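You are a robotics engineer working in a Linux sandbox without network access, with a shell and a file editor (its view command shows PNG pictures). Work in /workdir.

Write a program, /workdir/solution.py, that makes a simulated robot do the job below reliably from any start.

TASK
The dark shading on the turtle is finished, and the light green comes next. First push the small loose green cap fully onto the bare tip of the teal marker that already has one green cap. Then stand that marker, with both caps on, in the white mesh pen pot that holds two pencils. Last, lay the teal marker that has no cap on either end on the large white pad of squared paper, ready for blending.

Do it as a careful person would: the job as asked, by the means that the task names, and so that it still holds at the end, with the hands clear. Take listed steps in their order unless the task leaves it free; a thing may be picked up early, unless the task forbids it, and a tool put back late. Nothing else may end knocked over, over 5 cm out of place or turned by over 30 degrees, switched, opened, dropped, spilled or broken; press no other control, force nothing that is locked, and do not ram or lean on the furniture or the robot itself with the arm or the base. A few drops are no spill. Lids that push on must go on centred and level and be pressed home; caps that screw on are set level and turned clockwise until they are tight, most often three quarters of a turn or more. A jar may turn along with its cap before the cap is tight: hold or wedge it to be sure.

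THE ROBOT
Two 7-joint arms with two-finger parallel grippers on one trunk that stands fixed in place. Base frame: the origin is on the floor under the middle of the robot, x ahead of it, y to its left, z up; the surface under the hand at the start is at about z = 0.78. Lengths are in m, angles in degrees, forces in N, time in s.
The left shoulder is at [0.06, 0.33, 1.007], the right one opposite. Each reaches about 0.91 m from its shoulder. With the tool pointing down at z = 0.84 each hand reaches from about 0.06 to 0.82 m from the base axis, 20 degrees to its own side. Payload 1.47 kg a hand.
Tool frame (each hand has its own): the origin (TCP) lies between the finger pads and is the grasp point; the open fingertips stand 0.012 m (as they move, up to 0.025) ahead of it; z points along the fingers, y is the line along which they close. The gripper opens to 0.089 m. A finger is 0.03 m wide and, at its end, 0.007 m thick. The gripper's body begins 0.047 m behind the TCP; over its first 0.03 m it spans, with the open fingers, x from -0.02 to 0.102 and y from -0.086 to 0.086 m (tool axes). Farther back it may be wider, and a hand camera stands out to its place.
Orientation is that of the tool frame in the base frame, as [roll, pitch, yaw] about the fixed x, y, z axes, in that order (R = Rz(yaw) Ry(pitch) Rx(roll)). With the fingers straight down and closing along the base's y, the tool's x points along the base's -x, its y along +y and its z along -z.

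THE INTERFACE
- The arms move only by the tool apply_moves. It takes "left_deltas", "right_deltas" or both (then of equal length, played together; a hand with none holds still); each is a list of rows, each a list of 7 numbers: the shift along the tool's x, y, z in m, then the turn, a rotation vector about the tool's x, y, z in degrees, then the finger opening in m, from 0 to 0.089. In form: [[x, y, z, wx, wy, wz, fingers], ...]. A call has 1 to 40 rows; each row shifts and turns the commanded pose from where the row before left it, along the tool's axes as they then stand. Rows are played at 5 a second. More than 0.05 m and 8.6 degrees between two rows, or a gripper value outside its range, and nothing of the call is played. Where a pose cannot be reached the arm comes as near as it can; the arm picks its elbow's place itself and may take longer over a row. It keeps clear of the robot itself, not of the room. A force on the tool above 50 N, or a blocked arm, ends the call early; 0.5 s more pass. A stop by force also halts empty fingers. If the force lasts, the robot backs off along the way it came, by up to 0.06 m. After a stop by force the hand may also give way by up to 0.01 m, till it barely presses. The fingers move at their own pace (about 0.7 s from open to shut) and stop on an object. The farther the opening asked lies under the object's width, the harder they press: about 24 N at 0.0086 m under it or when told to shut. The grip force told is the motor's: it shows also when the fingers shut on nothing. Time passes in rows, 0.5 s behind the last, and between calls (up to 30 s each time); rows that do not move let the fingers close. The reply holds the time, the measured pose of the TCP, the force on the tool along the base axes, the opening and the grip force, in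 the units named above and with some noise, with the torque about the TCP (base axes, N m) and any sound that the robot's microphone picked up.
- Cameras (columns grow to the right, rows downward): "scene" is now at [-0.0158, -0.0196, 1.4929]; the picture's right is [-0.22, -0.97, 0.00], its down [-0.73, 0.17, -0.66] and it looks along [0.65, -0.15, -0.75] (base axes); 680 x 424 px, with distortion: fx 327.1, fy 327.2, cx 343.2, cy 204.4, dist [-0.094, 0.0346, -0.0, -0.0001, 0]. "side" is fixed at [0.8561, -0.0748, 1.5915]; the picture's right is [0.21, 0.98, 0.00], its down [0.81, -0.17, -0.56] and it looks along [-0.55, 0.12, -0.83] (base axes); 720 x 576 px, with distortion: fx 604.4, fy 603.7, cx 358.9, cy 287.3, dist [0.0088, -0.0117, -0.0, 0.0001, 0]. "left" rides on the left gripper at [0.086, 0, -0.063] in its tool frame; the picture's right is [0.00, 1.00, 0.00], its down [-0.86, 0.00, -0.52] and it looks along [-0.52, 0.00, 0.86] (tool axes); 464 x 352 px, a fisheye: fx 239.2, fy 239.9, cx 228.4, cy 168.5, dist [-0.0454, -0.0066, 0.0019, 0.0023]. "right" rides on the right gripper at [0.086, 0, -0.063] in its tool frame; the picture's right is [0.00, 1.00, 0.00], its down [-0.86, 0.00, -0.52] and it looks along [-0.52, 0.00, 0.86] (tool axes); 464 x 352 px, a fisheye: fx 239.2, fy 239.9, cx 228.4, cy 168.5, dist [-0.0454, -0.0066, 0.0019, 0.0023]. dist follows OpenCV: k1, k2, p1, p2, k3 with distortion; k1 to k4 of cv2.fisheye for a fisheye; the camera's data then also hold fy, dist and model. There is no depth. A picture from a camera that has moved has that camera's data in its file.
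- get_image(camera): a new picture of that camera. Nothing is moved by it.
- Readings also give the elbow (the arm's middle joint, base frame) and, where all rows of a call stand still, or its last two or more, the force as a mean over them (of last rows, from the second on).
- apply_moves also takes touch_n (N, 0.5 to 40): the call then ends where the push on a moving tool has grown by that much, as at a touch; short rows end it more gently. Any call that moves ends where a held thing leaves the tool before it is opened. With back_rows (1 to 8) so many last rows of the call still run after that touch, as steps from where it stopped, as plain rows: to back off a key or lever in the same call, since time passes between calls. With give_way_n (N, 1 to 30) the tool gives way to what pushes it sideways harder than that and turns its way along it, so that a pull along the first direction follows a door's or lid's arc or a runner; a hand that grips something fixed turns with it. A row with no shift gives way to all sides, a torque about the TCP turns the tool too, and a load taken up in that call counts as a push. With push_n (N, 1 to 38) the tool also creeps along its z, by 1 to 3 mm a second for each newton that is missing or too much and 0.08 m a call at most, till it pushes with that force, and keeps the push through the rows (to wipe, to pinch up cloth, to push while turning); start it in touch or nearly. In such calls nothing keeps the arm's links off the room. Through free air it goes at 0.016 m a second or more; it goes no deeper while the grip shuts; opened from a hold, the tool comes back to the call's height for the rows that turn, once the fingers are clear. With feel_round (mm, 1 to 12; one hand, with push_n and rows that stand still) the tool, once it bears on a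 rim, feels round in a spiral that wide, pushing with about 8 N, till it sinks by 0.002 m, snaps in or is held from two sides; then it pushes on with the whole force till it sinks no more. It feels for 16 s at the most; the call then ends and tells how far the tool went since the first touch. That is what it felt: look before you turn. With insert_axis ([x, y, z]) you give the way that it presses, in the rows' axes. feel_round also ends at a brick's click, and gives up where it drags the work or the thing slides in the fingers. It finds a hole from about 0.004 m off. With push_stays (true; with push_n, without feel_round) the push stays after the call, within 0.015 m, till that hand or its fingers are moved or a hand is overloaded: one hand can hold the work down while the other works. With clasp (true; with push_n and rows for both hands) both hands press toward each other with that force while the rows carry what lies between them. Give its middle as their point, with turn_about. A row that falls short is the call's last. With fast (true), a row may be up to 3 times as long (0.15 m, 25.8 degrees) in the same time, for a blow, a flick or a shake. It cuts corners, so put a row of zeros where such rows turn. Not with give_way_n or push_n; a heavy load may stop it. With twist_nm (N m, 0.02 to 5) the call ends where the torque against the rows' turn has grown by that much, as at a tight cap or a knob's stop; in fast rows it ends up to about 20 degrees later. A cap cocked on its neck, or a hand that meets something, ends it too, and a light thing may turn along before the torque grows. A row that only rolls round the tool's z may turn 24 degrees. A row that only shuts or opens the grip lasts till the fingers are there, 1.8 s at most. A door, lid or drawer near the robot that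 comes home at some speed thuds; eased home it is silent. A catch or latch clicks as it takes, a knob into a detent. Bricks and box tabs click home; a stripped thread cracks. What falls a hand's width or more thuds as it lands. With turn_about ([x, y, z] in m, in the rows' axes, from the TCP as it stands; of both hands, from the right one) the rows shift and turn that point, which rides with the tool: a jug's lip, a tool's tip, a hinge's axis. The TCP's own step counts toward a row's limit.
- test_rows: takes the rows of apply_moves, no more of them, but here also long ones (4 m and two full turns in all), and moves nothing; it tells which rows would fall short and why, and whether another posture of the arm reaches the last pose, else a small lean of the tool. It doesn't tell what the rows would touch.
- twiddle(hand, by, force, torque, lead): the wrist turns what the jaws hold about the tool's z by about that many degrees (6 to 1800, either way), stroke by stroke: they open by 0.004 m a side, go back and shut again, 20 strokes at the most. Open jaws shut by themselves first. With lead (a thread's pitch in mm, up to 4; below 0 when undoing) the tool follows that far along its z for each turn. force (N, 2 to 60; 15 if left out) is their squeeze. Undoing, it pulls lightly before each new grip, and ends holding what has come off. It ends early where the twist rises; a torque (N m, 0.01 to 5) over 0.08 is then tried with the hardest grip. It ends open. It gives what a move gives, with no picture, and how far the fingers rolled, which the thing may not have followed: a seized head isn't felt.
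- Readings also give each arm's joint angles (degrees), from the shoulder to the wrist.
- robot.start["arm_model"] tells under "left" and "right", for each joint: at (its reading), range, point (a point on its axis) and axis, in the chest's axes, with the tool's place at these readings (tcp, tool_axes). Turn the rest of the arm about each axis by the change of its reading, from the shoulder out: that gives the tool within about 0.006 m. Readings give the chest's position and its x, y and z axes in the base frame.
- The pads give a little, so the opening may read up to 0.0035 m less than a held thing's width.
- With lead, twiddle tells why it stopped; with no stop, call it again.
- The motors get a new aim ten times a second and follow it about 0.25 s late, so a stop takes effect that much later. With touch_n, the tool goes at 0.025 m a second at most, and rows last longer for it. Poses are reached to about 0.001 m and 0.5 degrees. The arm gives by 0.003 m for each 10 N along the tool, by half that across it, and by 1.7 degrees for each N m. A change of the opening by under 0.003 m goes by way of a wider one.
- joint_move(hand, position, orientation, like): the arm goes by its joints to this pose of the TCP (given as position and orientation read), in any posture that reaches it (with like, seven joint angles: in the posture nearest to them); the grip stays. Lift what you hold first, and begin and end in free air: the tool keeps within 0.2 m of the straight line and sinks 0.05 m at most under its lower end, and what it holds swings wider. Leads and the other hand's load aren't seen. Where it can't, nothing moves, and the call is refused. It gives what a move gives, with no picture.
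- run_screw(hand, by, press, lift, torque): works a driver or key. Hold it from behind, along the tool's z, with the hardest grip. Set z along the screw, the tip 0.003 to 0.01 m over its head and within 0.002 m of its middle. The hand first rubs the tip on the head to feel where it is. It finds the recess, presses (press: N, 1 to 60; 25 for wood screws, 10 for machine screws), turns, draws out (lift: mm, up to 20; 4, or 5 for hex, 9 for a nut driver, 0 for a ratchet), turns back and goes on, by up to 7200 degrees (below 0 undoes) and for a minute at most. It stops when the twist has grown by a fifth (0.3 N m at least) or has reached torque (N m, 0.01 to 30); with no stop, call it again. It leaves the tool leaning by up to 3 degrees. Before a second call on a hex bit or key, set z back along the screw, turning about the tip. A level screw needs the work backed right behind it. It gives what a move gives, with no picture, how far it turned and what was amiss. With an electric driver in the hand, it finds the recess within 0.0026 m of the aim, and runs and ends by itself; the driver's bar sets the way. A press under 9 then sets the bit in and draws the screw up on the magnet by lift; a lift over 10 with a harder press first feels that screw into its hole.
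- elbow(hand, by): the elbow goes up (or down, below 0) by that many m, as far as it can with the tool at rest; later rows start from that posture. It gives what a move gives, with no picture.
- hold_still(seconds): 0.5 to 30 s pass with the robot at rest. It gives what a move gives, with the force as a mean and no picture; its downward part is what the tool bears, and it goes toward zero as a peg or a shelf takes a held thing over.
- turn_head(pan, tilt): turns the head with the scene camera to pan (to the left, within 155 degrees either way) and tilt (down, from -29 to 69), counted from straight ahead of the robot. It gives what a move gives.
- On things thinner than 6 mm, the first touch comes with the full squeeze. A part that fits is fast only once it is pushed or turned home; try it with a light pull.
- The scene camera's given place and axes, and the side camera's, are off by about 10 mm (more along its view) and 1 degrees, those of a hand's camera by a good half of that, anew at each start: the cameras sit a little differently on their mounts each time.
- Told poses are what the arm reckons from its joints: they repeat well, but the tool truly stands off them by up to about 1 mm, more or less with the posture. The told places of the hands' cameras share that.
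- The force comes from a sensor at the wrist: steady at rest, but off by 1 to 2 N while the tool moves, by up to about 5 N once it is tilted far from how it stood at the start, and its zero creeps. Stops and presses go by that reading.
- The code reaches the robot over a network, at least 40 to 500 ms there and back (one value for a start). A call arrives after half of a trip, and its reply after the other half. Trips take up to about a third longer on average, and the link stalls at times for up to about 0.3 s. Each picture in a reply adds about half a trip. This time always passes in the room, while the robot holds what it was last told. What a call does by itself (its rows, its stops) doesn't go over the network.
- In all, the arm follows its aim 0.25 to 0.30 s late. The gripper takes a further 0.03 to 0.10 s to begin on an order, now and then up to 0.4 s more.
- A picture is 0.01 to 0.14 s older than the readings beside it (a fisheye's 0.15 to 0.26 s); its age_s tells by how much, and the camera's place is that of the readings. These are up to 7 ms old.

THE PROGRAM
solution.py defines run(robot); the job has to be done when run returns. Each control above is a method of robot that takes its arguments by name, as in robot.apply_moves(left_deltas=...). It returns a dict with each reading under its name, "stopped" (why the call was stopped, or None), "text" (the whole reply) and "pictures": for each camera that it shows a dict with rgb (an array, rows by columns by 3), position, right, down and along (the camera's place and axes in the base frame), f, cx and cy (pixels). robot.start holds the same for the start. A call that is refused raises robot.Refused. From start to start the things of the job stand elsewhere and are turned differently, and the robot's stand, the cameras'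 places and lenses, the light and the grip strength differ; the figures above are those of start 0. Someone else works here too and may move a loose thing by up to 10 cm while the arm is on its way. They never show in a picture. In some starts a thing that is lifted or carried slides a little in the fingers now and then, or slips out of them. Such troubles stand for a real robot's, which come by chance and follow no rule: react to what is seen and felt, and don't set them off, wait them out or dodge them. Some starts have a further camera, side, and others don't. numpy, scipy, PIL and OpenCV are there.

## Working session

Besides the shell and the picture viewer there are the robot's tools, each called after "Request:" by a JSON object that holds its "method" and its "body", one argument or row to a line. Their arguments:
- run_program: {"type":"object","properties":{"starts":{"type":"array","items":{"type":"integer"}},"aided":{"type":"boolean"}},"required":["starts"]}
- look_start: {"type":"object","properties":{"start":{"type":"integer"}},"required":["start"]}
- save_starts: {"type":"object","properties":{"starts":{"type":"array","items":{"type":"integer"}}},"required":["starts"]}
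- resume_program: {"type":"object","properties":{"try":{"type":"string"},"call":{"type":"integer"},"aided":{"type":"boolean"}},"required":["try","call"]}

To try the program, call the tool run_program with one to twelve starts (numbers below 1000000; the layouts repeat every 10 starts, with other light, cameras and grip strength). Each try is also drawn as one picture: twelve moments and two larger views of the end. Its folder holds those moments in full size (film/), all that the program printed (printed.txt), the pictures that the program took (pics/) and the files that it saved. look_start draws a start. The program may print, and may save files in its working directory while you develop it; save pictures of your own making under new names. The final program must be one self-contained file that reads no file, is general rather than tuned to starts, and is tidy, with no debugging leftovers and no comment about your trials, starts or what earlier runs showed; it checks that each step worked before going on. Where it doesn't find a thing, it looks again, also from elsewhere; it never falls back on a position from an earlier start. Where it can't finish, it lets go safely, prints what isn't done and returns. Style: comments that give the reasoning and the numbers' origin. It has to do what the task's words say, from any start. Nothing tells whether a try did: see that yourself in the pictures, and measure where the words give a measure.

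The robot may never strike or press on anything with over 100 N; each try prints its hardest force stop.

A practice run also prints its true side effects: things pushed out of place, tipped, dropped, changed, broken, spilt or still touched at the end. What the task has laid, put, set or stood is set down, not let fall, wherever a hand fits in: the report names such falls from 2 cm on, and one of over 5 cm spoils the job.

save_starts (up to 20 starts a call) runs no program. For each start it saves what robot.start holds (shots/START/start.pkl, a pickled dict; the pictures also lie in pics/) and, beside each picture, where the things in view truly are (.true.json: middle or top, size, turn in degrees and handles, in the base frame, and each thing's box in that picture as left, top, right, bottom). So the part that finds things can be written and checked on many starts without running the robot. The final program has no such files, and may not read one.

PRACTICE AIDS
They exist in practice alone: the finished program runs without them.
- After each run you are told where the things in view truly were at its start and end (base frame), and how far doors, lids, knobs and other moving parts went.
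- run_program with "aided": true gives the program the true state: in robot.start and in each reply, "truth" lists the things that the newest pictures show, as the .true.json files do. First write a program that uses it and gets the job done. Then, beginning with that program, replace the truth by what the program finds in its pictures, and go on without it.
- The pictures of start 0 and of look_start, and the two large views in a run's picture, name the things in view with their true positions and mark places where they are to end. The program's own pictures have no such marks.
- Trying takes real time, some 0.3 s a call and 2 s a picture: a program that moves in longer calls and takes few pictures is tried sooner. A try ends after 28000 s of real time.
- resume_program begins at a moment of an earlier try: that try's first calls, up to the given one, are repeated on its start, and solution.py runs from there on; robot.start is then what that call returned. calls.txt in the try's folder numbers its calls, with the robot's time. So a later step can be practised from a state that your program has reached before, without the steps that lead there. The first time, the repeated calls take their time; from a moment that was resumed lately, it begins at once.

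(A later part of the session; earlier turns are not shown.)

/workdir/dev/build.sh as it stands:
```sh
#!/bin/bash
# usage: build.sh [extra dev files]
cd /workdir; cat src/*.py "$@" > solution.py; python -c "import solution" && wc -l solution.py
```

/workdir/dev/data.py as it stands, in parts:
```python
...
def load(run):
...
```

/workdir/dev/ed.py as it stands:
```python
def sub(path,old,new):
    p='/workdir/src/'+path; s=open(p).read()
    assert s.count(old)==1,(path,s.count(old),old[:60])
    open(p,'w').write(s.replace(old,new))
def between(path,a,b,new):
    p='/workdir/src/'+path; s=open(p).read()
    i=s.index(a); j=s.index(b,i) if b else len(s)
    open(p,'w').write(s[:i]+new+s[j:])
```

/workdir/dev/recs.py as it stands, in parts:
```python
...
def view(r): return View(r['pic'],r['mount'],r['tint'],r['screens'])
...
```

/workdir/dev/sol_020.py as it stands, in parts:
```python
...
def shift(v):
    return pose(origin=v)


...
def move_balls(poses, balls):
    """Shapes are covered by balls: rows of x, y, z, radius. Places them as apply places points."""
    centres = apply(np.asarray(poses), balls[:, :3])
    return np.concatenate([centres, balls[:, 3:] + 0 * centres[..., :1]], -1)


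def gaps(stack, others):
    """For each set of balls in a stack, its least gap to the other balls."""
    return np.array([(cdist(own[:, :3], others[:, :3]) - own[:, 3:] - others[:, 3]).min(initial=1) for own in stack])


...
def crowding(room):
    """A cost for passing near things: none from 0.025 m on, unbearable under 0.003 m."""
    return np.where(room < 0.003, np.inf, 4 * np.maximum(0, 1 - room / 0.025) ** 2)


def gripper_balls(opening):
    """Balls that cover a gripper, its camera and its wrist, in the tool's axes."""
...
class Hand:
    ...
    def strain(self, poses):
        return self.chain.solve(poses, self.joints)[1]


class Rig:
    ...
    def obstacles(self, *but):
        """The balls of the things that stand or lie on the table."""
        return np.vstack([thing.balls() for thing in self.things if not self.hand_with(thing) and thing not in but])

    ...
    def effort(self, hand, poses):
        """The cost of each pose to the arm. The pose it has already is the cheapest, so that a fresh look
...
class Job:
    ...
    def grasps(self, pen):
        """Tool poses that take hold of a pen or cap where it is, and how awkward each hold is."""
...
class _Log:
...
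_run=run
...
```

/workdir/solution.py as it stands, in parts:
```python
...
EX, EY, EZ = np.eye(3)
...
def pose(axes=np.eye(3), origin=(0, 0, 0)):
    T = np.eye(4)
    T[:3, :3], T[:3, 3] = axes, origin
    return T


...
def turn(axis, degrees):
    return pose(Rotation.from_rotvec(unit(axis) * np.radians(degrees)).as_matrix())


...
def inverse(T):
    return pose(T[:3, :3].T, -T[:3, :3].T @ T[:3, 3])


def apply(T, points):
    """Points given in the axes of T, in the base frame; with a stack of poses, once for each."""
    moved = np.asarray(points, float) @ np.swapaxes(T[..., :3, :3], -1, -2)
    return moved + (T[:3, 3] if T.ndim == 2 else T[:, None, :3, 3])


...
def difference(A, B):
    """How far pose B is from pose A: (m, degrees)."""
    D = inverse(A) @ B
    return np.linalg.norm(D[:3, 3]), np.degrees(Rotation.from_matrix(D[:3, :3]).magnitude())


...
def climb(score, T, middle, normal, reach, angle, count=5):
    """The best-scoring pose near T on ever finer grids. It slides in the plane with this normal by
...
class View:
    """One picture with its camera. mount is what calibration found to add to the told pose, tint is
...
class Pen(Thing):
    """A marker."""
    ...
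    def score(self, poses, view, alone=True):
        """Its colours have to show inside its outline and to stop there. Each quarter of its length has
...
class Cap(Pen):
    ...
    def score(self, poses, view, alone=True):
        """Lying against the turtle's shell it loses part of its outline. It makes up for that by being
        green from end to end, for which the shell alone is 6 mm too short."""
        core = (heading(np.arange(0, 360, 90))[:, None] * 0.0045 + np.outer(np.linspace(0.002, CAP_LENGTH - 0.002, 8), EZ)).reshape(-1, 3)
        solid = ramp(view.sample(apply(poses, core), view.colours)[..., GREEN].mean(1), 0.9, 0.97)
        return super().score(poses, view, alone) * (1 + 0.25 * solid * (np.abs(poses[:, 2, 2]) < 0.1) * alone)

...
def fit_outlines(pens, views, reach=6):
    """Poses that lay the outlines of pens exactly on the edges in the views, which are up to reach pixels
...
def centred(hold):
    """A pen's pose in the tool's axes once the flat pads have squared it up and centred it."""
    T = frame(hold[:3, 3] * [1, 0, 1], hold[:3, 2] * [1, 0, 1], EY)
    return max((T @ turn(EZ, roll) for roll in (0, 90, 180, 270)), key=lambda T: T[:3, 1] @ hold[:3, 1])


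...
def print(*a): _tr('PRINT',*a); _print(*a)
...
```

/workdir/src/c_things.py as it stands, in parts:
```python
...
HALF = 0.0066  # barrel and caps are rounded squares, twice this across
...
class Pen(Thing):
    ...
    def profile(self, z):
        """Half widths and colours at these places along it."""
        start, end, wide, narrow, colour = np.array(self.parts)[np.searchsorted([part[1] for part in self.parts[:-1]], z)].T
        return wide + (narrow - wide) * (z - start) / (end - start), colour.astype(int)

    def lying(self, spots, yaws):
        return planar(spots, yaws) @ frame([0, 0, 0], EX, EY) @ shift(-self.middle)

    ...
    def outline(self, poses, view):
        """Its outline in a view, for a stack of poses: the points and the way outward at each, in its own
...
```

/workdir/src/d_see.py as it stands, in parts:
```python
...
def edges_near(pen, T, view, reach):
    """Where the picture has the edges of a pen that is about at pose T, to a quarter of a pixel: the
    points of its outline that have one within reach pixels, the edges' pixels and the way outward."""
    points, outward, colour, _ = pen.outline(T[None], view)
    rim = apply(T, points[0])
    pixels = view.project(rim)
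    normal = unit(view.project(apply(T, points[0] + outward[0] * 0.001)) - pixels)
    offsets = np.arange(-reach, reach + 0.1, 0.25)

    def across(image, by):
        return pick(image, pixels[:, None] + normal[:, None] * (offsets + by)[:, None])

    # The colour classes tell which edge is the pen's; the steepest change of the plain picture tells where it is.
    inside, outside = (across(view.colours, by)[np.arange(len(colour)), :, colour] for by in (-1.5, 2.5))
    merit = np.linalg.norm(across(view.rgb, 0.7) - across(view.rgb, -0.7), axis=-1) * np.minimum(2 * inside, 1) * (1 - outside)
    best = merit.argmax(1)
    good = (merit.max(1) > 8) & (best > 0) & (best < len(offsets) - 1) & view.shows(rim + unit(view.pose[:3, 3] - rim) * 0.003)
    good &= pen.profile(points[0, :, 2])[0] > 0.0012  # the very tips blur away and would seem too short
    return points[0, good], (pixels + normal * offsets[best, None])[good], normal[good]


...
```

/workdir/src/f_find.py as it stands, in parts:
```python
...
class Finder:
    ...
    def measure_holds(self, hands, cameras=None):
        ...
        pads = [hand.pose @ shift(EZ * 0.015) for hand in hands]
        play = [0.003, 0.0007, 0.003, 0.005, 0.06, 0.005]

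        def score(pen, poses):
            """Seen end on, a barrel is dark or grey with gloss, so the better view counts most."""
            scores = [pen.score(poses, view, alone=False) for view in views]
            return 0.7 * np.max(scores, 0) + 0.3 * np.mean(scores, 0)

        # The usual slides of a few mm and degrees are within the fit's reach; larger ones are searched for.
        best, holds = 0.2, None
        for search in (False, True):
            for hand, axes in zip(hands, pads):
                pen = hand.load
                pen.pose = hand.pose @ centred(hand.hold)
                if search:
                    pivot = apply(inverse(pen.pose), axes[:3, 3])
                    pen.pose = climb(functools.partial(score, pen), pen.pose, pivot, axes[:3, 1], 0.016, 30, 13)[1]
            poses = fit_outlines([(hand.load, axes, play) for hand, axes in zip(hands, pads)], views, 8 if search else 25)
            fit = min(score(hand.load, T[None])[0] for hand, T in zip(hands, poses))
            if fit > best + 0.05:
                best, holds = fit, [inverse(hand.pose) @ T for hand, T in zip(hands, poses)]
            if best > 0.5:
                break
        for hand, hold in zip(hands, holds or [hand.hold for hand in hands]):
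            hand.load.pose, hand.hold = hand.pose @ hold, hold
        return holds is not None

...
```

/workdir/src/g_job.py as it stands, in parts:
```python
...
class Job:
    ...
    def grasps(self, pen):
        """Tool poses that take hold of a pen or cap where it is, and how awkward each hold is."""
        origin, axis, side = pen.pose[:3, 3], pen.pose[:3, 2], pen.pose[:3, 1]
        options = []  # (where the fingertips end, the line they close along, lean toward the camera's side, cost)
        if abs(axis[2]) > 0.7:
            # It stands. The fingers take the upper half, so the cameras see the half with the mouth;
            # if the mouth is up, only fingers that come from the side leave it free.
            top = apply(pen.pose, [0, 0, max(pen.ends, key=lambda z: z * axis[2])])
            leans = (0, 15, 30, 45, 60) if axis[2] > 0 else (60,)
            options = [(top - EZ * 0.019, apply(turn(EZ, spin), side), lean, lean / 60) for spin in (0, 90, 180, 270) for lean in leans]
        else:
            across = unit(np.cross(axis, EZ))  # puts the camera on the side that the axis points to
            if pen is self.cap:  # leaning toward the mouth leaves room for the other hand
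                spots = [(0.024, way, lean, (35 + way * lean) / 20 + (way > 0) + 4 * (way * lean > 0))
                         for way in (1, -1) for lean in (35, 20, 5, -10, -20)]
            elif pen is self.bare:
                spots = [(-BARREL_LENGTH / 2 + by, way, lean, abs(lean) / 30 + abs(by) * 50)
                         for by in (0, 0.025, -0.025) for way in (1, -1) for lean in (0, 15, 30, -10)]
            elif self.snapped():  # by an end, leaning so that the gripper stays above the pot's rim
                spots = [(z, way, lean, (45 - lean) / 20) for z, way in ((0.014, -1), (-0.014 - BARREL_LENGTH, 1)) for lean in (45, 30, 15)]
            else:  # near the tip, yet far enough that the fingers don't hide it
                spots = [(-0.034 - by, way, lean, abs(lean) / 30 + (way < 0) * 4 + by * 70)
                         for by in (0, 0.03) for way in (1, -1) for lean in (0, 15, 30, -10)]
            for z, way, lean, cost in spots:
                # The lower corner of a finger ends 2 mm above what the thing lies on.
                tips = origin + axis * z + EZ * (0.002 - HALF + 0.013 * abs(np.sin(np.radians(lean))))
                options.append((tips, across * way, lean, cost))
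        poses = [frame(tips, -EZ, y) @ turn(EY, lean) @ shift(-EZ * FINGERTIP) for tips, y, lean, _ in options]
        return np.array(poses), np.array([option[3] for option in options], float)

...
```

```bash
cd /workdir && while pgrep -f replay.py >/dev/null; do sleep 5; done; cat > /tmp/endon.py <<'EOF'
import sys,pickle,glob,numpy as np
sys.path.insert(0,'/workdir/dev')
import importlib.util
spec=importlib.util.spec_from_file_location('solution','/workdir/dev/sol_020.py'); S=importlib.util.module_from_spec(spec); sys.modules['solution']=S; spec.loader.exec_module(S)
from solution import *
for f in sorted(glob.glob('/workdir/dev/rec/019*')+glob.glob('/workdir/dev/rec/020*')):
    R=pickle.load(open(f,'rb'))
    for k,r in enumerate(R):
        h=r['hands'][r['hand']]
        if r['loads'] and h['load']=='M' and len(h['parts'])==3 and not (k+1<len(R) and R[k+1]['loads']) and not R[k-1]['loads']|False or (r['loads'] and h['load']=='M' and len(h['parts'])==3 and not R[k+1]['loads']):
            v=View(r['pic'],r['mount'],r['tint'],r['screens'])
            P=h['pose']@h['hold']; eye=apply(inverse(P),v.pose[:3,3])
            h2=R[k+1]['hands'][r['hand']]['hold']
            D=h2@inverse(h['hold'])
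            foot=apply(h2,EZ*-0.124)-apply(h['hold'],EZ*-0.124)
            print(f[-16:-4],r['i'],r['hand'],'lean %.0f'%np.degrees(np.arctan2(h['hold'][0,2],-h['hold'][2,2])),'eye off %.0f along %.0f'%(np.hypot(*eye[:2])*1e3,eye[2]*1e3),'turn %.1f'%np.degrees(np.arcsin(D[0,2])),'foot',np.round(foot*1e3,1))
EOF
python /tmp/endon.py
```

```text
Traceback (most recent call last):
  File "/tmp/endon.py", line 16, in <module>
    print(f[-16:-4],r['i'],r['hand'],'lean %.0f'%np.degrees(np.arctan2(h['hold'][0,2],-h['hold'][2,2])),'eye off %.0f along %.0f'%(np.hypot(*eye[:2])*1e3,eye[2]*1e3),'turn %.1f'%np.degrees(np.arcsin(D[0,2])),'foot',np.round(foot*1e3,1))
    ~~~~~^^^^^^^^^^^^^^^^^^^^^^^^^^^^^^^^^^^^^^^^^^^^^^^^^^^^^^^^^^^^^^^^^^^^^^^^^^^^^^^^^^^^^^^^^^^^^^^^^^^^^^^^^^^^^^^^^^^^^^^^^^^^^^^^^^^^^^^^^^^^^^^^^^^^^^^^^^^^^^^^^^^^^^^^^^^^^^^^^^^^^^^^^^^^^^^^^^^^^^^^^^^^^^^^^^^^^^^^^^^^^^^^^^^
  File "/workdir/dev/sol_020.py", line 1800, in print
    def print(*a): _tr('PRINT',*a); _print(*a)
                   ~~~^^^^^^^^^^^^
  File "/workdir/dev/sol_020.py", line 1751, in _tr
    def _tr(*a): _L.lines.append(f"{len(_L.items)-1} t{_L.t:.0f} "+' '.join(str(x) for x in a))
                 ^^^^^^^^
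AttributeError: 'NoneType' object has no attribute 'lines'
```

```bash
cd /workdir && sed -i 's/^from solution import \*/from solution import *\nfrom builtins import print/' /tmp/endon.py && python /tmp/endon.py
```

```text
019_start100 64 right lean 1 eye off 83 along 109 turn 0.0 foot [ 0.4  0.5 -2.3]
019_start101 61 right lean 1 eye off 87 along 110 turn -0.3 foot [-0.7 -0.1 -0.3]
019_start102 65 right lean 5 eye off 74 along 106 turn 0.1 foot [ 0.9  0.4 -1.2]
019_start103 62 right lean 0 eye off 89 along 104 turn -0.9 foot [-0.8  1.3 -1.9]
019_start104 57 right lean 1 eye off 87 along 114 turn 0.7 foot [ 0.2 -1.9  3.2]
019_start105 58 right lean 2 eye off 90 along 113 turn -0.7 foot [-0.3 -0.3 -0.8]
019_start106 96 right lean -0 eye off 91 along 109 turn 0.2 foot [-0.1  0.1  0.1]
019_start107 61 right lean 1 eye off 86 along 103 turn 0.1 foot [-0.2 -0.6  0.8]
019_start108 57 right lean -0 eye off 84 along 94 turn -0.2 foot [-1.9 -1.6  0.9]
019_start109 60 right lean 0 eye off 79 along 100 turn 0.1 foot [-1.7 -0.8  1.7]
020_start110 59 right lean 0 eye off 76 along 103 turn 0.1 foot [-1.  -0.5  2. ]
020_start113 63 right lean 1 eye off 73 along 106 turn -0.4 foot [-2.1 -0.7 -0.5]
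020_start116 63 right lean -0 eye off 87 along 104 turn -0.1 foot [ 1.4 -0.4 -1.4]
020_start117 60 right lean 0 eye off 92 along 115 turn 0.0 foot [-1.9 -1.1  2.9]
020_start118 65 right lean 45 eye off 6 along 132 turn -4.7 foot [ -5.7  -0.9 -13.4]
020_start126 62 right lean -0 eye off 94 along 112 turn 0.6 foot [-0.  -0.9  1.8]
```

```bash
cd /workdir && cat > /tmp/gr.py <<'EOF'
import sys,pickle,importlib.util,numpy as np
spec=importlib.util.spec_from_file_location('solution','/workdir/dev/sol_020.py'); S=importlib.util.module_from_spec(spec); sys.modules['solution']=S; spec.loader.exec_module(S)
class End(BaseException): pass
class Fake:
    class Refused(Exception): pass
    def __init__(s,L): s.L=L; s.i=0; s.start=L[0][2]
    def __getattr__(s,n):
        def g(**kw):
            s.i+=1
            if s.i>=42: raise End()
            return s.L[s.i][2]
        return g
L=pickle.load(open('/workdir/runs/020_start118/log.pkl','rb')); F=Fake(L); S._L=S._Log(F)
bg=S.Job.best_grasp
def bg2(self,hand,pen,then=()):
    if pen is self.cap:
        rig=self.rig; poses,cost=self.grasps(pen)
        before, others = poses @ S.shift(-S.EZ * S.STAND_OFF), rig.obstacles(pen)
        room = np.minimum(S.gaps(S.move_balls(poses, S.gripper_balls(S.GAPE)), others), S.gaps(S.move_balls(before, S.gripper_balls(S.OPEN)), others))
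        print(F.i,hand.name,'yaw',np.degrees(np.arctan2(pen.pose[1,1],pen.pose[0,1])))
        print('room',np.round(room*1e3).reshape(4,5)); print('tot',np.round(cost+hand.strain(poses) + rig.effort(hand, before) + S.crowding(room),2).reshape(4,5))
    return bg(self,hand,pen,then)
S.Job.best_grasp=bg2
try: S._run(S._L)
except End: pass
EOF
python /tmp/gr.py
```

```text
35 right yaw 90.23956358109652
room [[-13. -16.  -2.   6.   9.]
 [-15.  -9.   6.  18.  21.]
 [-13.  -8. -12. -14. -14.]
 [  6. -22. -40. -32. -34.]]
tot [[ inf  inf  inf  inf  inf]
 [ inf  inf 4.55 3.23  inf]
 [ inf  inf  inf  inf  inf]
 [3.55  inf  inf  inf  inf]]
35 right yaw 90.23956358109652
room [[-13. -16.  -2.   6.   9.]
 [-15.  -9.   6.  18.  21.]
 [-13.  -8. -12. -14. -14.]
 [  6. -22. -40. -32. -34.]]
tot [[ inf  inf  inf  inf  inf]
 [ inf  inf 4.55 3.23  inf]
 [ inf  inf  inf  inf  inf]
 [3.55  inf  inf  inf  inf]]
38 right yaw 90.14186091200507
room [[-14. -21.  -6.   7.   7.]
 [-15.  -9.   3.  19.  21.]
 [-14.  -9. -12. -14. -13.]
 [  2. -27. -42. -32. -34.]]
tot [[ inf  inf  inf  inf  inf]
 [ inf  inf  inf 1.41  inf]
 [ inf  inf  inf  inf  inf]
 [ inf  inf  inf  inf  inf]]
```

```bash
cd /workdir && cat > /tmp/eo2.py <<'EOF'
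import sys,pickle,numpy as np,types
sys.path.insert(0,'/workdir')
import solution as S
from solution import *
from builtins import print
R=pickle.load(open('/workdir/dev/rec/020_start118.pkl','rb'))
r=[r for r in R if r['i']==65][0]; h=r['hands']['right']
v=View(r['pic'],r['mount'],r['tint'],r['screens'])
pen=Pen('m',h['parts']); axes=h['pose']@shift(EZ*0.015); play=[0.003, 0.0007, 0.003, 0.005, 0.06, 0.005]
sc=lambda P:pen.score(P,v,alone=False)
for search in (False,True):
    pen.pose=h['pose']@centred(h['hold'])
    print('prior',sc(pen.pose[None]))
    if search:
        pivot=apply(inverse(pen.pose),axes[:3,3]); s,pen.pose=climb(sc,pen.pose,pivot,axes[:3,1],0.016,30,13); print('climb',s,difference(pen.pose,h['pose']@h['hold']))
    T,=fit_outlines([(pen,axes,play)],[v],8 if search else 25)
    print(search,sc(T[None]),difference(T,h['pose']@h['hold']),np.hypot(*apply(inverse(T),v.pose[:3,3])[:2]))
EOF
python /tmp/eo2.py
```

```text
prior [0.41762839]
False [0.42716763] (np.float64(0.004161331676036081), np.float64(5.167915425007061)) 0.010597506533953386
prior [0.41762839]
climb 0.5491229033879704 (np.float64(0.007702316471642808), np.float64(1.8810224094298507))
True [0.51017382] (np.float64(0.006009492336320077), np.float64(4.721774772107339)) 0.008681127319918736
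```

```bash
cd /workdir/dev && python - <<'EOF'
from ed import sub
sub('c_things.py','''    def lying(self, spots, yaws):''','''    def end_on(self, T, view):
        """Whether, at pose T, it points at the camera, so that its near end hides the rest of its outline."""
        return np.linalg.norm(apply(inverse(T), view.pose[:3, 3])[:2]) < 2 * HALF

    def lying(self, spots, yaws):''')
sub('d_see.py','''    good &= pen.profile(points[0, :, 2])[0] > 0.0012  # the very tips blur away and would seem too short
''','''    good &= pen.profile(points[0, :, 2])[0] > 0.0012  # the very tips blur away and would seem too short
    good &= not pen.end_on(T, view)
''')
sub('f_find.py','''        # The usual slides of a few mm and degrees are within the fit's reach; larger ones are searched for.
        best, holds = 0.2, None
        for search in (False, True):
''','''        # A load that points at the camera fits many poses fairly well; its hold stays unless it plainly shows elsewhere.
        hidden = all(hand.load.end_on(hand.load.pose, view) for hand in hands for view in views)
        best, holds = (0.55, [hand.hold for hand in hands]) if hidden else (0.2, None)
        # The usual slides of a few mm and degrees are within the fit's reach; larger ones are searched for.
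        for search in (False, True):
''')
sub('f_find.py','''for hand, T in zip(hands, poses)]
            if best > 0.5:
                break
''','''for hand, T in zip(hands, poses)]
                if fit > 0.5:
                    break
''')
sub('g_job.py','''            # if the mouth is up, only fingers that come from the side leave it free.
''','''            # if the mouth is up, only fingers that come from the side leave it free. The pads square it up from
            # 15 degrees off. At a lean of 45 degrees the camera is on its axis, and it would hide the marker.
''')
sub('g_job.py','''            leans = (0, 15, 30, 45, 60) if axis[2] > 0 else (60,)
            options = [(top - EZ * 0.019, apply(turn(EZ, spin), side), lean, lean / 60) for spin in (0, 90, 180, 270) for lean in leans]
''','''            options = [(top - EZ * 0.019, apply(turn(EZ, spin + off), side), lean, lean / 60 + 3 * (lean == 45) + abs(off) / 15)
                       for spin in (0, 90, 180, 270) for off in (0, 15, -15) for lean in ((0, 15, 25, 35, 45, 60) if axis[2] > 0 else (60,))]
''')
EOF
cd /workdir; dev/build.sh dev/trace.py; cp solution.py dev/sol_021.py
sed -i 's/sol_020/sol_021/; s/reshape(4,5)/reshape(12,6)/g; s/s.i>=42/s.i>=37/' /tmp/gr.py; python /tmp/gr.py | head -26; python /tmp/eo2.py
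```

```text
1816 solution.py
35 right yaw 90.23956358109652
room [[-13. -16.  -8.   4.   6.   9.]
 [-19.  -6.   5.   8.  10.  10.]
 [ -9. -20. -22.  -8.  -1.   2.]
 [-15.  -9.  -1.  15.  18.  21.]
 [-17. -22.  -8.  13.  14.  16.]
 [ -9.   4.   7.  18.  23.  26.]
 [-13.  -8. -11. -11. -14. -14.]
 [-19. -10. -13. -22. -22. -11.]
 [ -9. -13. -18. -15.  -6.  -4.]
 [  6. -22. -40. -42. -32. -34.]
 [ -4. -17. -35. -30. -36. -28.]
 [  4. -21. -29. -29. -35. -34.]]
tot [[ inf  inf  inf  inf  inf  inf]
 [ inf  inf 7.34  inf  inf  inf]
 [ inf  inf  inf  inf  inf  inf]
 [ inf  inf  inf 3.04 6.23  inf]
 [ inf  inf  inf 4.31 7.36 4.44]
 [ inf 5.91 5.26 4.23  inf  inf]
 [ inf  inf  inf  inf  inf  inf]
 [ inf  inf  inf  inf  inf  inf]
 [ inf  inf  inf  inf  inf  inf]
 [3.55  inf  inf  inf  inf  inf]
 [ inf  inf  inf  inf  inf  inf]
 [5.13  inf  inf  inf  inf  inf]]
35 right yaw 90.23956358109652
prior [0.41762839]
False [0.41762839] (np.float64(0.001127757183012057), np.float64(0.15063418636342862)) 0.004210323120635792
prior [0.41762839]
climb 0.5491229033879704 (np.float64(0.007702316471642808), np.float64(1.8810224094298507))
True [0.5491229] (np.float64(0.007702316471642375), np.float64(1.8810224094298502)) 0.004219687933984462
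```

```bash
cd /workdir && sed -i 's/best, holds = (0.55, \[hand.hold/best, holds = (0.6, [hand.hold/' src/f_find.py && dev/build.sh dev/trace.py && cp solution.py dev/sol_021.py
```

```text
1816 solution.py
```

Request:
{"method": "run_program", "body": {
  "starts": [118,128,138,148],
  "aided": true
}}

```text
start 118: the program ran to its end; ended at 323 s after 120 calls; force stops 0; side effects: none; picture: runs/021_start118/film.png
truly, at the start (base frame, m): dark green marker middle [0.722, 0.178, 0.786], turned -126.0 degrees; pen pot top [0.497, -0.145, 0.784], turned 6.0 degrees; light green marker middle [0.46, 0.115, 0.786], turned 0.0 degrees; grid paper pad middle [0.696, -0.008, 0.782], turned -92.0 degrees; pencil middle [0.514, -0.149, 0.857], turned 6.0 degrees; pencil middle [0.513, -0.138, 0.857], turned 6.0 degrees; white card panel middle [0.648, -0.295, 0.78], its own corners [[0.58, -0.25, 0.78], [0.583, -0.345, 0.78], [0.716, -0.34, 0.78], [0.713, -0.245, 0.78]], 100% lying open; pen pot middle [0.497, -0.145, 0.829], turned 6.0 degrees; green card strip middle [0.64, -0.41, 0.78], its own corners [[0.588, -0.375, 0.78], [0.583, -0.435, 0.78], [0.692, -0.445, 0.78], [0.697, -0.385, 0.78]], 100% lying open; dark green brush tip cap middle [0.52, -0.08, 0.797], turned -90.0 degrees; square punch ram middle [0.828, -0.3, 0.814], slid to -0.0 (shut 0.0, open 0.008); square punch lever middle [0.854, -0.3, 0.833], turned to -0.0 degrees (shut 0.0, open 20.0); spray button middle [0.63, 0.575, 0.892], slid to -0.0 (shut 0.0, open 0.006); square punch middle [0.855, -0.3, 0.803], turned -90.0 degrees; stamp cleaner spray middle [0.63, 0.575, 0.83], turned -90.0 degrees; gift box lid middle [0.625, 0.74, 0.816], turned -84.0 degrees
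truly, at the end (base frame, m): dark green marker middle [0.52, -0.17, 0.873], turned 154.0 degrees; pen pot top [0.486, -0.136, 0.784], turned 4.0 degrees; light green marker middle [0.65, -0.017, 0.79], turned 37.0 degrees; grid paper pad middle [0.696, -0.008, 0.782], turned -92.0 degrees; spray button middle [0.63, 0.575, 0.892], slid to -0.0 (shut 0.0, open 0.006); stamp cleaner spray middle [0.63, 0.575, 0.83], turned -90.0 degrees; dotted embossing plate middle [0.625, -0.575, 0.783], turned -88.0 degrees; gift box lid middle [0.625, 0.74, 0.816], turned -84.0 degrees; stamp scrubber middle [0.625, 0.44, 0.786], turned -88.0 degrees; gift box middle [0.625, 0.74, 0.8], turned -84.0 degrees
truly, parts that move: square punch ram slides from 0 (shut) to 8 (open) mm: -0 at the start, -0 to -0 on the way, -0 at the end; square punch lever turns from 0 (shut) to 20 (open) degrees: -0 at the start, -0 to -0 on the way, -0 at the end; spray button slides from 0 (shut) to 6 (open) mm: -0 at the start, -0 to -0 on the way, -0 at the end; turtle stamp case lid turns from 0 (shut) to 178 (open) degrees: -0 at the start, -0 to -0 on the way, -0 at the end; embossing machine crank turns from 0 (shut) to 360 (open) degrees: -0 at the start, -0 to -0 on the way, -0 at the end
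While standing it in the pot: the marker with the green cap met something on its way down.
The job is done.

start 128: the program ran to its end; ended at 309 s after 124 calls; force stops 0; side effects: none; picture: runs/021_start128/film.png
truly, at the start (base frame, m): dark green marker middle [0.722, 0.178, 0.786], turned -126.0 degrees; pen pot top [0.497, -0.145, 0.784], turned 6.0 degrees; light green marker middle [0.46, 0.115, 0.786], turned 0.0 degrees; grid paper pad middle [0.696, -0.008, 0.782], turned -92.0 degrees; pencil middle [0.513, -0.138, 0.857], turned 6.0 degrees; pencil middle [0.514, -0.149, 0.857], turned 6.0 degrees; pen pot middle [0.497, -0.145, 0.829], turned 6.0 degrees; dark green brush tip cap middle [0.52, -0.08, 0.797], turned -90.0 degrees; spray button middle [0.63, 0.575, 0.892], slid to -0.0 (shut 0.0, open 0.006); stamp cleaner spray middle [0.63, 0.575, 0.83], turned -90.0 degrees; white card panel middle [0.648, -0.295, 0.78], its own corners [[0.58, -0.25, 0.78], [0.583, -0.345, 0.78], [0.716, -0.34, 0.78], [0.713, -0.245, 0.78]], 100% lying open; gift box lid middle [0.625, 0.74, 0.816], turned -84.0 degrees; gift box middle [0.625, 0.74, 0.8], turned -84.0 degrees; turtle card strip middle [0.692, 0.025, 0.784], its own corners [[0.605, 0.092, 0.784], [0.724, -0.08, 0.784], [0.779, -0.042, 0.784], [0.66, 0.13, 0.784]], 100% lying open; stamp scrubber middle [0.625, 0.44, 0.786], turned -88.0 degrees; green card strip middle [0.64, -0.41, 0.78], its own corners [[0.588, -0.375, 0.78], [0.583, -0.435, 0.78], [0.692, -0.445, 0.78], [0.697, -0.385, 0.78]], 100% lying open
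truly, at the end (base frame, m): dark green marker middle [0.503, -0.169, 0.878], turned 97.0 degrees; pen pot top [0.497, -0.145, 0.784], turned 6.0 degrees; light green marker middle [0.654, -0.022, 0.79], turned 38.0 degrees; grid paper pad middle [0.696, -0.008, 0.782], turned -92.0 degrees; spray button middle [0.63, 0.575, 0.892], slid to -0.0 (shut 0.0, open 0.006); stamp cleaner spray middle [0.63, 0.575, 0.83], turned -90.0 degrees; dotted embossing plate middle [0.625, -0.575, 0.783], turned -88.0 degrees; gift box lid middle [0.625, 0.74, 0.816], turned -84.0 degrees; stamp scrubber middle [0.625, 0.44, 0.786], turned -88.0 degrees; gift box middle [0.625, 0.74, 0.8], turned -84.0 degrees
truly, parts that move: spray button slides from 0 (shut) to 6 (open) mm: -0 at the start, -0 to -0 on the way, -0 at the end; square punch ram slides from 0 (shut) to 8 (open) mm: -0 at the start, -0 to -0 on the way, -0 at the end; turtle stamp case lid turns from 0 (shut) to 178 (open) degrees: -0 at the start, -0 to -0 on the way, -0 at the end; square punch lever turns from 0 (shut) to 20 (open) degrees: -0 at the start, -0 to -0 on the way, -0 at the end
While capping the marker: the loose cap slipped out of the fingers.
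While capping the marker: the loose cap slipped out of the fingers.
The job is done.

start 138: the program ran to its end; ended at 246 s after 104 calls; force stops 0; side effects: none; picture: runs/021_start138/film.png
truly, at the start (base frame, m): dark green marker middle [0.722, 0.178, 0.786], turned -126.0 degrees; pen pot top [0.497, -0.145, 0.784], turned 6.0 degrees; light green marker middle [0.46, 0.115, 0.786], turned 0.0 degrees; grid paper pad middle [0.696, -0.008, 0.782], turned -92.0 degrees; pencil middle [0.514, -0.149, 0.857], turned 6.0 degrees; pencil middle [0.513, -0.138, 0.857], turned 6.0 degrees; pen pot middle [0.497, -0.145, 0.829], turned 6.0 degrees; dark green brush tip cap middle [0.52, -0.08, 0.797], turned -90.0 degrees; spray button middle [0.63, 0.575, 0.892], slid to -0.0 (shut 0.0, open 0.006); white card panel middle [0.648, -0.295, 0.78], its own corners [[0.58, -0.25, 0.78], [0.583, -0.345, 0.78], [0.716, -0.34, 0.78], [0.713, -0.245, 0.78]], 100% lying open; stamp cleaner spray middle [0.63, 0.575, 0.83], turned -90.0 degrees; gift box lid middle [0.625, 0.74, 0.816], turned -84.0 degrees; green card strip middle [0.64, -0.41, 0.78], its own corners [[0.588, -0.375, 0.78], [0.583, -0.435, 0.78], [0.692, -0.445, 0.78], [0.697, -0.385, 0.78]], 100% lying open; gift box middle [0.625, 0.74, 0.8], turned -84.0 degrees; stamp scrubber middle [0.625, 0.44, 0.786], turned -88.0 degrees; turtle card strip middle [0.692, 0.025, 0.784], its own corners [[0.605, 0.092, 0.784], [0.724, -0.08, 0.784], [0.779, -0.042, 0.784], [0.66, 0.13, 0.784]], 100% lying open
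truly, at the end (base frame, m): dark green marker middle [0.504, -0.166, 0.878], turned 96.0 degrees; pen pot top [0.502, -0.144, 0.784], turned 7.0 degrees; light green marker middle [0.646, -0.001, 0.79], turned 32.0 degrees; grid paper pad middle [0.696, -0.008, 0.782], turned -92.0 degrees; spray button middle [0.63, 0.575, 0.892], slid to -0.0 (shut 0.0, open 0.006); stamp cleaner spray middle [0.63, 0.575, 0.83], turned -90.0 degrees; dotted embossing plate middle [0.625, -0.575, 0.783], turned -88.0 degrees; gift box lid middle [0.625, 0.74, 0.816], turned -84.0 degrees; stamp scrubber middle [0.625, 0.44, 0.786], turned -88.0 degrees; gift box middle [0.625, 0.74, 0.8], turned -84.0 degrees
truly, parts that move: spray button slides from 0 (shut) to 6 (open) mm: -0 at the start, -0 to -0 on the way, -0 at the end; square punch lever turns from 0 (shut) to 20 (open) degrees: -0 at the start, -0 to -0 on the way, -0 at the end; turtle stamp case lid turns from 0 (shut) to 178 (open) degrees: -0 at the start, -0 to -0 on the way, -0 at the end
While standing it in the pot: the marker with the green cap met something on its way down.
The job is done.

start 148: the program ran to its end; ended at 490 s after 213 calls; force stops 0; side effects: none; picture: runs/021_start148/film.png
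truly, at the start (base frame, m): dark green marker middle [0.722, 0.178, 0.786], turned -126.0 degrees; pen pot top [0.497, -0.145, 0.784], turned 6.0 degrees; light green marker middle [0.46, 0.115, 0.786], turned 0.0 degrees; grid paper pad middle [0.696, -0.008, 0.782], turned -92.0 degrees; pencil middle [0.514, -0.149, 0.857], turned 6.0 degrees; pencil middle [0.513, -0.138, 0.857], turned 6.0 degrees; pen pot middle [0.497, -0.145, 0.829], turned 6.0 degrees; dark green brush tip cap middle [0.52, -0.08, 0.797], turned -90.0 degrees; spray button middle [0.63, 0.575, 0.892], slid to -0.0 (shut 0.0, open 0.006); white card panel middle [0.648, -0.295, 0.78], its own corners [[0.58, -0.25, 0.78], [0.583, -0.345, 0.78], [0.716, -0.34, 0.78], [0.713, -0.245, 0.78]], 100% lying open; stamp cleaner spray middle [0.63, 0.575, 0.83], turned -90.0 degrees; green card strip middle [0.64, -0.41, 0.78], its own corners [[0.588, -0.375, 0.78], [0.583, -0.435, 0.78], [0.692, -0.445, 0.78], [0.697, -0.385, 0.78]], 100% lying open; gift box lid middle [0.625, 0.74, 0.816], turned -84.0 degrees; gift box middle [0.625, 0.74, 0.8], turned -84.0 degrees; turtle card strip middle [0.692, 0.025, 0.784], its own corners [[0.605, 0.092, 0.784], [0.724, -0.08, 0.784], [0.779, -0.042, 0.784], [0.66, 0.13, 0.784]], 100% lying open
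truly, at the end (base frame, m): dark green marker middle [0.495, -0.138, 0.865], turned 85.0 degrees; pen pot top [0.502, -0.194, 0.784], turned 10.0 degrees; light green marker middle [0.65, -0.015, 0.79], turned 33.0 degrees; grid paper pad middle [0.696, -0.008, 0.782], turned -92.0 degrees; spray button middle [0.63, 0.575, 0.892], slid to -0.0 (shut 0.0, open 0.006); stamp cleaner spray middle [0.63, 0.575, 0.83], turned -90.0 degrees; dotted embossing plate middle [0.625, -0.575, 0.783], turned -88.0 degrees; gift box lid middle [0.625, 0.74, 0.816], turned -84.0 degrees; stamp scrubber middle [0.625, 0.44, 0.786], turned -88.0 degrees; gift box middle [0.625, 0.74, 0.8], turned -84.0 degrees
truly, parts that move: spray button slides from 0 (shut) to 6 (open) mm: -0 at the start, -0 to -0 on the way, -0 at the end; square punch ram slides from 0 (shut) to 8 (open) mm: -0 at the start, -0 to -0 on the way, -0 at the end; square punch lever turns from 0 (shut) to 20 (open) degrees: -0 at the start, -0 to -0 on the way, -0 at the end; turtle stamp case lid turns from 0 (shut) to 178 (open) degrees: -0 at the start, -0 to -0 on the way, -0 at the end
While capping the marker: the right hand didn't get where it should.
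While capping the marker: the cap didn't snap on.
While capping the marker: the cap didn't snap on.
While capping the marker: the cap didn't snap on.
While clearing the hands: there is no place to put the loose cap down
While capping the marker: the loose cap slipped out of the fingers.
The job is done.
```

```bash
cd /workdir && for s in 118 138; do echo == $s; sed -n '/fingers right 0 /,$p' runs/021_start$s/trace.txt | cut -c1-200 | grep -v "sight pad\|sight B\|withdraw"; done
```

```text
== 118
43 t110 fingers right 0 0.0136
44 t112 meeting left ('[537.0,180.0,890.0]', [0.48, -0.84, 0.26]) cpu0.6
50 t125 hold  M slid[0.0,-0.3,0.7] -0.1d err[0.6,-0.5,-0.4] 1deg C slid[0.9,0.3,-1.4] -2.0d err[0.3,-1.6,-0.3] 149deg | miss[-0.1,-0.3,61.7] 1.8d
53 t127 hold  M slid[0.1,-0.1,0.3] 0.2d err[0.4,-1.7,-0.7] 1deg C slid[0.2,-0.9,0.7] 0.8d err[1.4,-0.3,0.4] 146deg | miss[-1.3,0.2,34.3] 0.7d
55 t135 feel right 3 True left 3.5 gap [-0.5,0.1,0.7] [1.3, -1.3, 1.5]
56 t138 !! snap stopped in row 2 (right hand): it sank and bears again, or is held from two sides; the com 
57 t140 fingers left 0.025 0.0253
60 t142 hold  M slid[-0.6,1.4,0.3] 0.3d err[-0.8,-0.6,-1.2] 1deg
63 t154 hold  M slid[7.8,-0.8,-10.8] -15.0d err[-1.6,17.4,14.6] 15deg
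64 t154 sight pot True [(0.32,0.32)] [497.0,-147.0,829.0] err[0.2,-2.3,0.1] 0deg unclear 
66 t156 hold  M slid[-0.0,-0.0,0.0] -0.0d err[-2.2,21.3,9.3] 15deg
67 t156 sight pot False [(0.16,0.26)] TRUE [497.0,-145.0,780.0]  unclear 
70 t167 sight pot True [(0.63,0.0)] [498.0,-145.0,829.0] err[1.0,-0.2,0.1] 0deg  
73 t177 hold  M slid[-0.0,-0.0,0.0] -0.0d err[-2.0,21.1,8.9] 15deg
76 t191 feel right 2.5 True left 16.2  [-0.1, 0.3, 0.8]
77 t193 feel right 2.5 True left 16.2  [-0.2, 0.2, 0.6]
78 t196 PRINT While standing it in the pot: the marker with the green cap met something on its way down.
80 t198 hold  M slid[-0.0,-0.0,0.0] -0.0d err[-2.3,20.4,9.1] 15deg
81 t198 sight pot False [] TRUE [497.0,-145.0,780.0]   
84 t209 sight pot True [(0.68,0.0)] [498.0,-145.0,829.0] err[1.3,-0.2,0.1] 0deg  
87 t221 hold  M slid[-0.0,-0.0,0.0] -0.0d err[-19.1,9.5,8.7] 14deg
90 t236 feel right 2.5 True left 11.7  [-0.1, -0.7, 0.6]
91 t237 fingers right 0.025 0.0253
94 t244 sight pot True [(0.53,0.0)] [486.0,-136.0,829.0] err[0.3,0.2,0.1] 0deg  
100 t270 stands_in True err[-3.6,19.6,2.4] 14deg
104 t281 sight pot False [] TRUE [486.0,-136.0,780.0]   
106 t289 feel right 3 False left 0.6  [0.0, -0.4, 0.0]
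108 t291 fingers right 0 0.0131
111 t296 hold  B slid[0.3,-0.1,-1.0] 1.4d err[1.4,-2.6,1.5] 178deg
112 t296 sight pot True [(0.35,0.26)] [486.0,-137.0,829.0] err[-0.2,-1.2,0.1] 0deg unclear 
115 t310 feel right 2.5 True left 9.8  [0.0, -0.1, 0.5]
116 t312 fingers right 0.025 0.0253
119 t317 lies_on True [[10.0,-78.0,3.0],[-83.0,33.0,3.0]]
120 t323 PRINT The job is done.
== 138
40 t88 fingers right 0 0.0132
41 t89 meeting left ('[536.0,180.0,890.0]', [0.48, -0.84, 0.26]) cpu0.7
47 t102 hold  M slid[0.6,-0.0,-0.3] -0.0d err[0.2,0.6,-0.2] 0deg C slid[0.7,0.1,-0.1] -2.2d err[1.1,0.8,-0.5] 149deg | miss[1.0,-0.9,59.6] 2.6d
50 t104 hold  M slid[0.3,0.4,0.1] -0.2d err[-0.1,0.4,0.1] 0deg C slid[-0.8,0.1,-0.2] 0.7d err[0.1,0.9,-0.8] 144deg | miss[-0.1,-0.4,34.7] 1.0d
52 t110 feel right 3 True left 3.2 gap [-0.1,0.4,0.9] [-1.4, -1.9, -0.2]
53 t114 !! snap stopped in row 2 (right hand): it sank and bears again, or is held from two sides; the com 
54 t116 fingers left 0.025 0.0251
57 t118 hold  M slid[0.0,0.1,0.7] 0.7d err[-0.6,1.6,-0.9] 1deg
61 t131 hold  M slid[-2.0,-0.4,3.2] 4.2d err[0.2,-6.1,-5.0] 4deg
62 t131 sight pot False [(0.21,0.23)] TRUE [497.0,-145.0,780.0]   
65 t140 sight pot True [(0.61,0.0)] [497.0,-145.0,828.0] err[0.2,0.3,-0.3] 0deg  
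68 t149 hold  M slid[1.1,0.0,-0.1] 1.7d err[0.7,-8.8,-3.8] 5deg
71 t161 feel right 2.5 True left 26.7  [0.9, -1.3, 2.0]
72 t162 feel right 2.5 True left 26.6  [0.7, -0.7, 2.4]
73 t166 PRINT While standing it in the pot: the marker with the green cap met something on its way down.
75 t167 hold  M slid[1.1,-0.2,-0.9] -4.9d err[0.8,-2.9,-3.7] 1deg
76 t167 sight pot True [(0.43,0.16)] [501.0,-146.0,828.0] err[-1.0,-1.7,-0.3] 0deg unclear 
79 t182 feel right 2.5 True left 5.2  [0.8, -1.1, 1.5]
80 t183 fingers right 0.025 0.0251
83 t187 sight pot True [(0.62,0.0)] [502.0,-145.0,828.0] err[0.3,-1.5,-0.3] 0deg  
83 t187 stands_in True err[1.5,0.8,-0.3] 3deg
89 t206 feel left 3 False left 0.4  [0.1, -0.2, -0.1]
91 t208 fingers left 0 0.0132
95 t221 hold  B slid[0.2,0.1,-0.5] 1.4d err[0.1,0.1,0.5] 2deg
96 t221 sight pot True [(0.37,0.31)] [502.0,-146.0,828.0] err[0.0,-1.7,-0.3] 0deg unclear 
99 t234 feel left 2.5 True left 9.3  [0.0, -0.5, 0.7]
100 t236 fingers left 0.025 0.0251
103 t240 lies_on True [[-86.0,55.0,3.0],[-5.0,-64.0,3.0]]
104 t246 PRINT The job is done.
```

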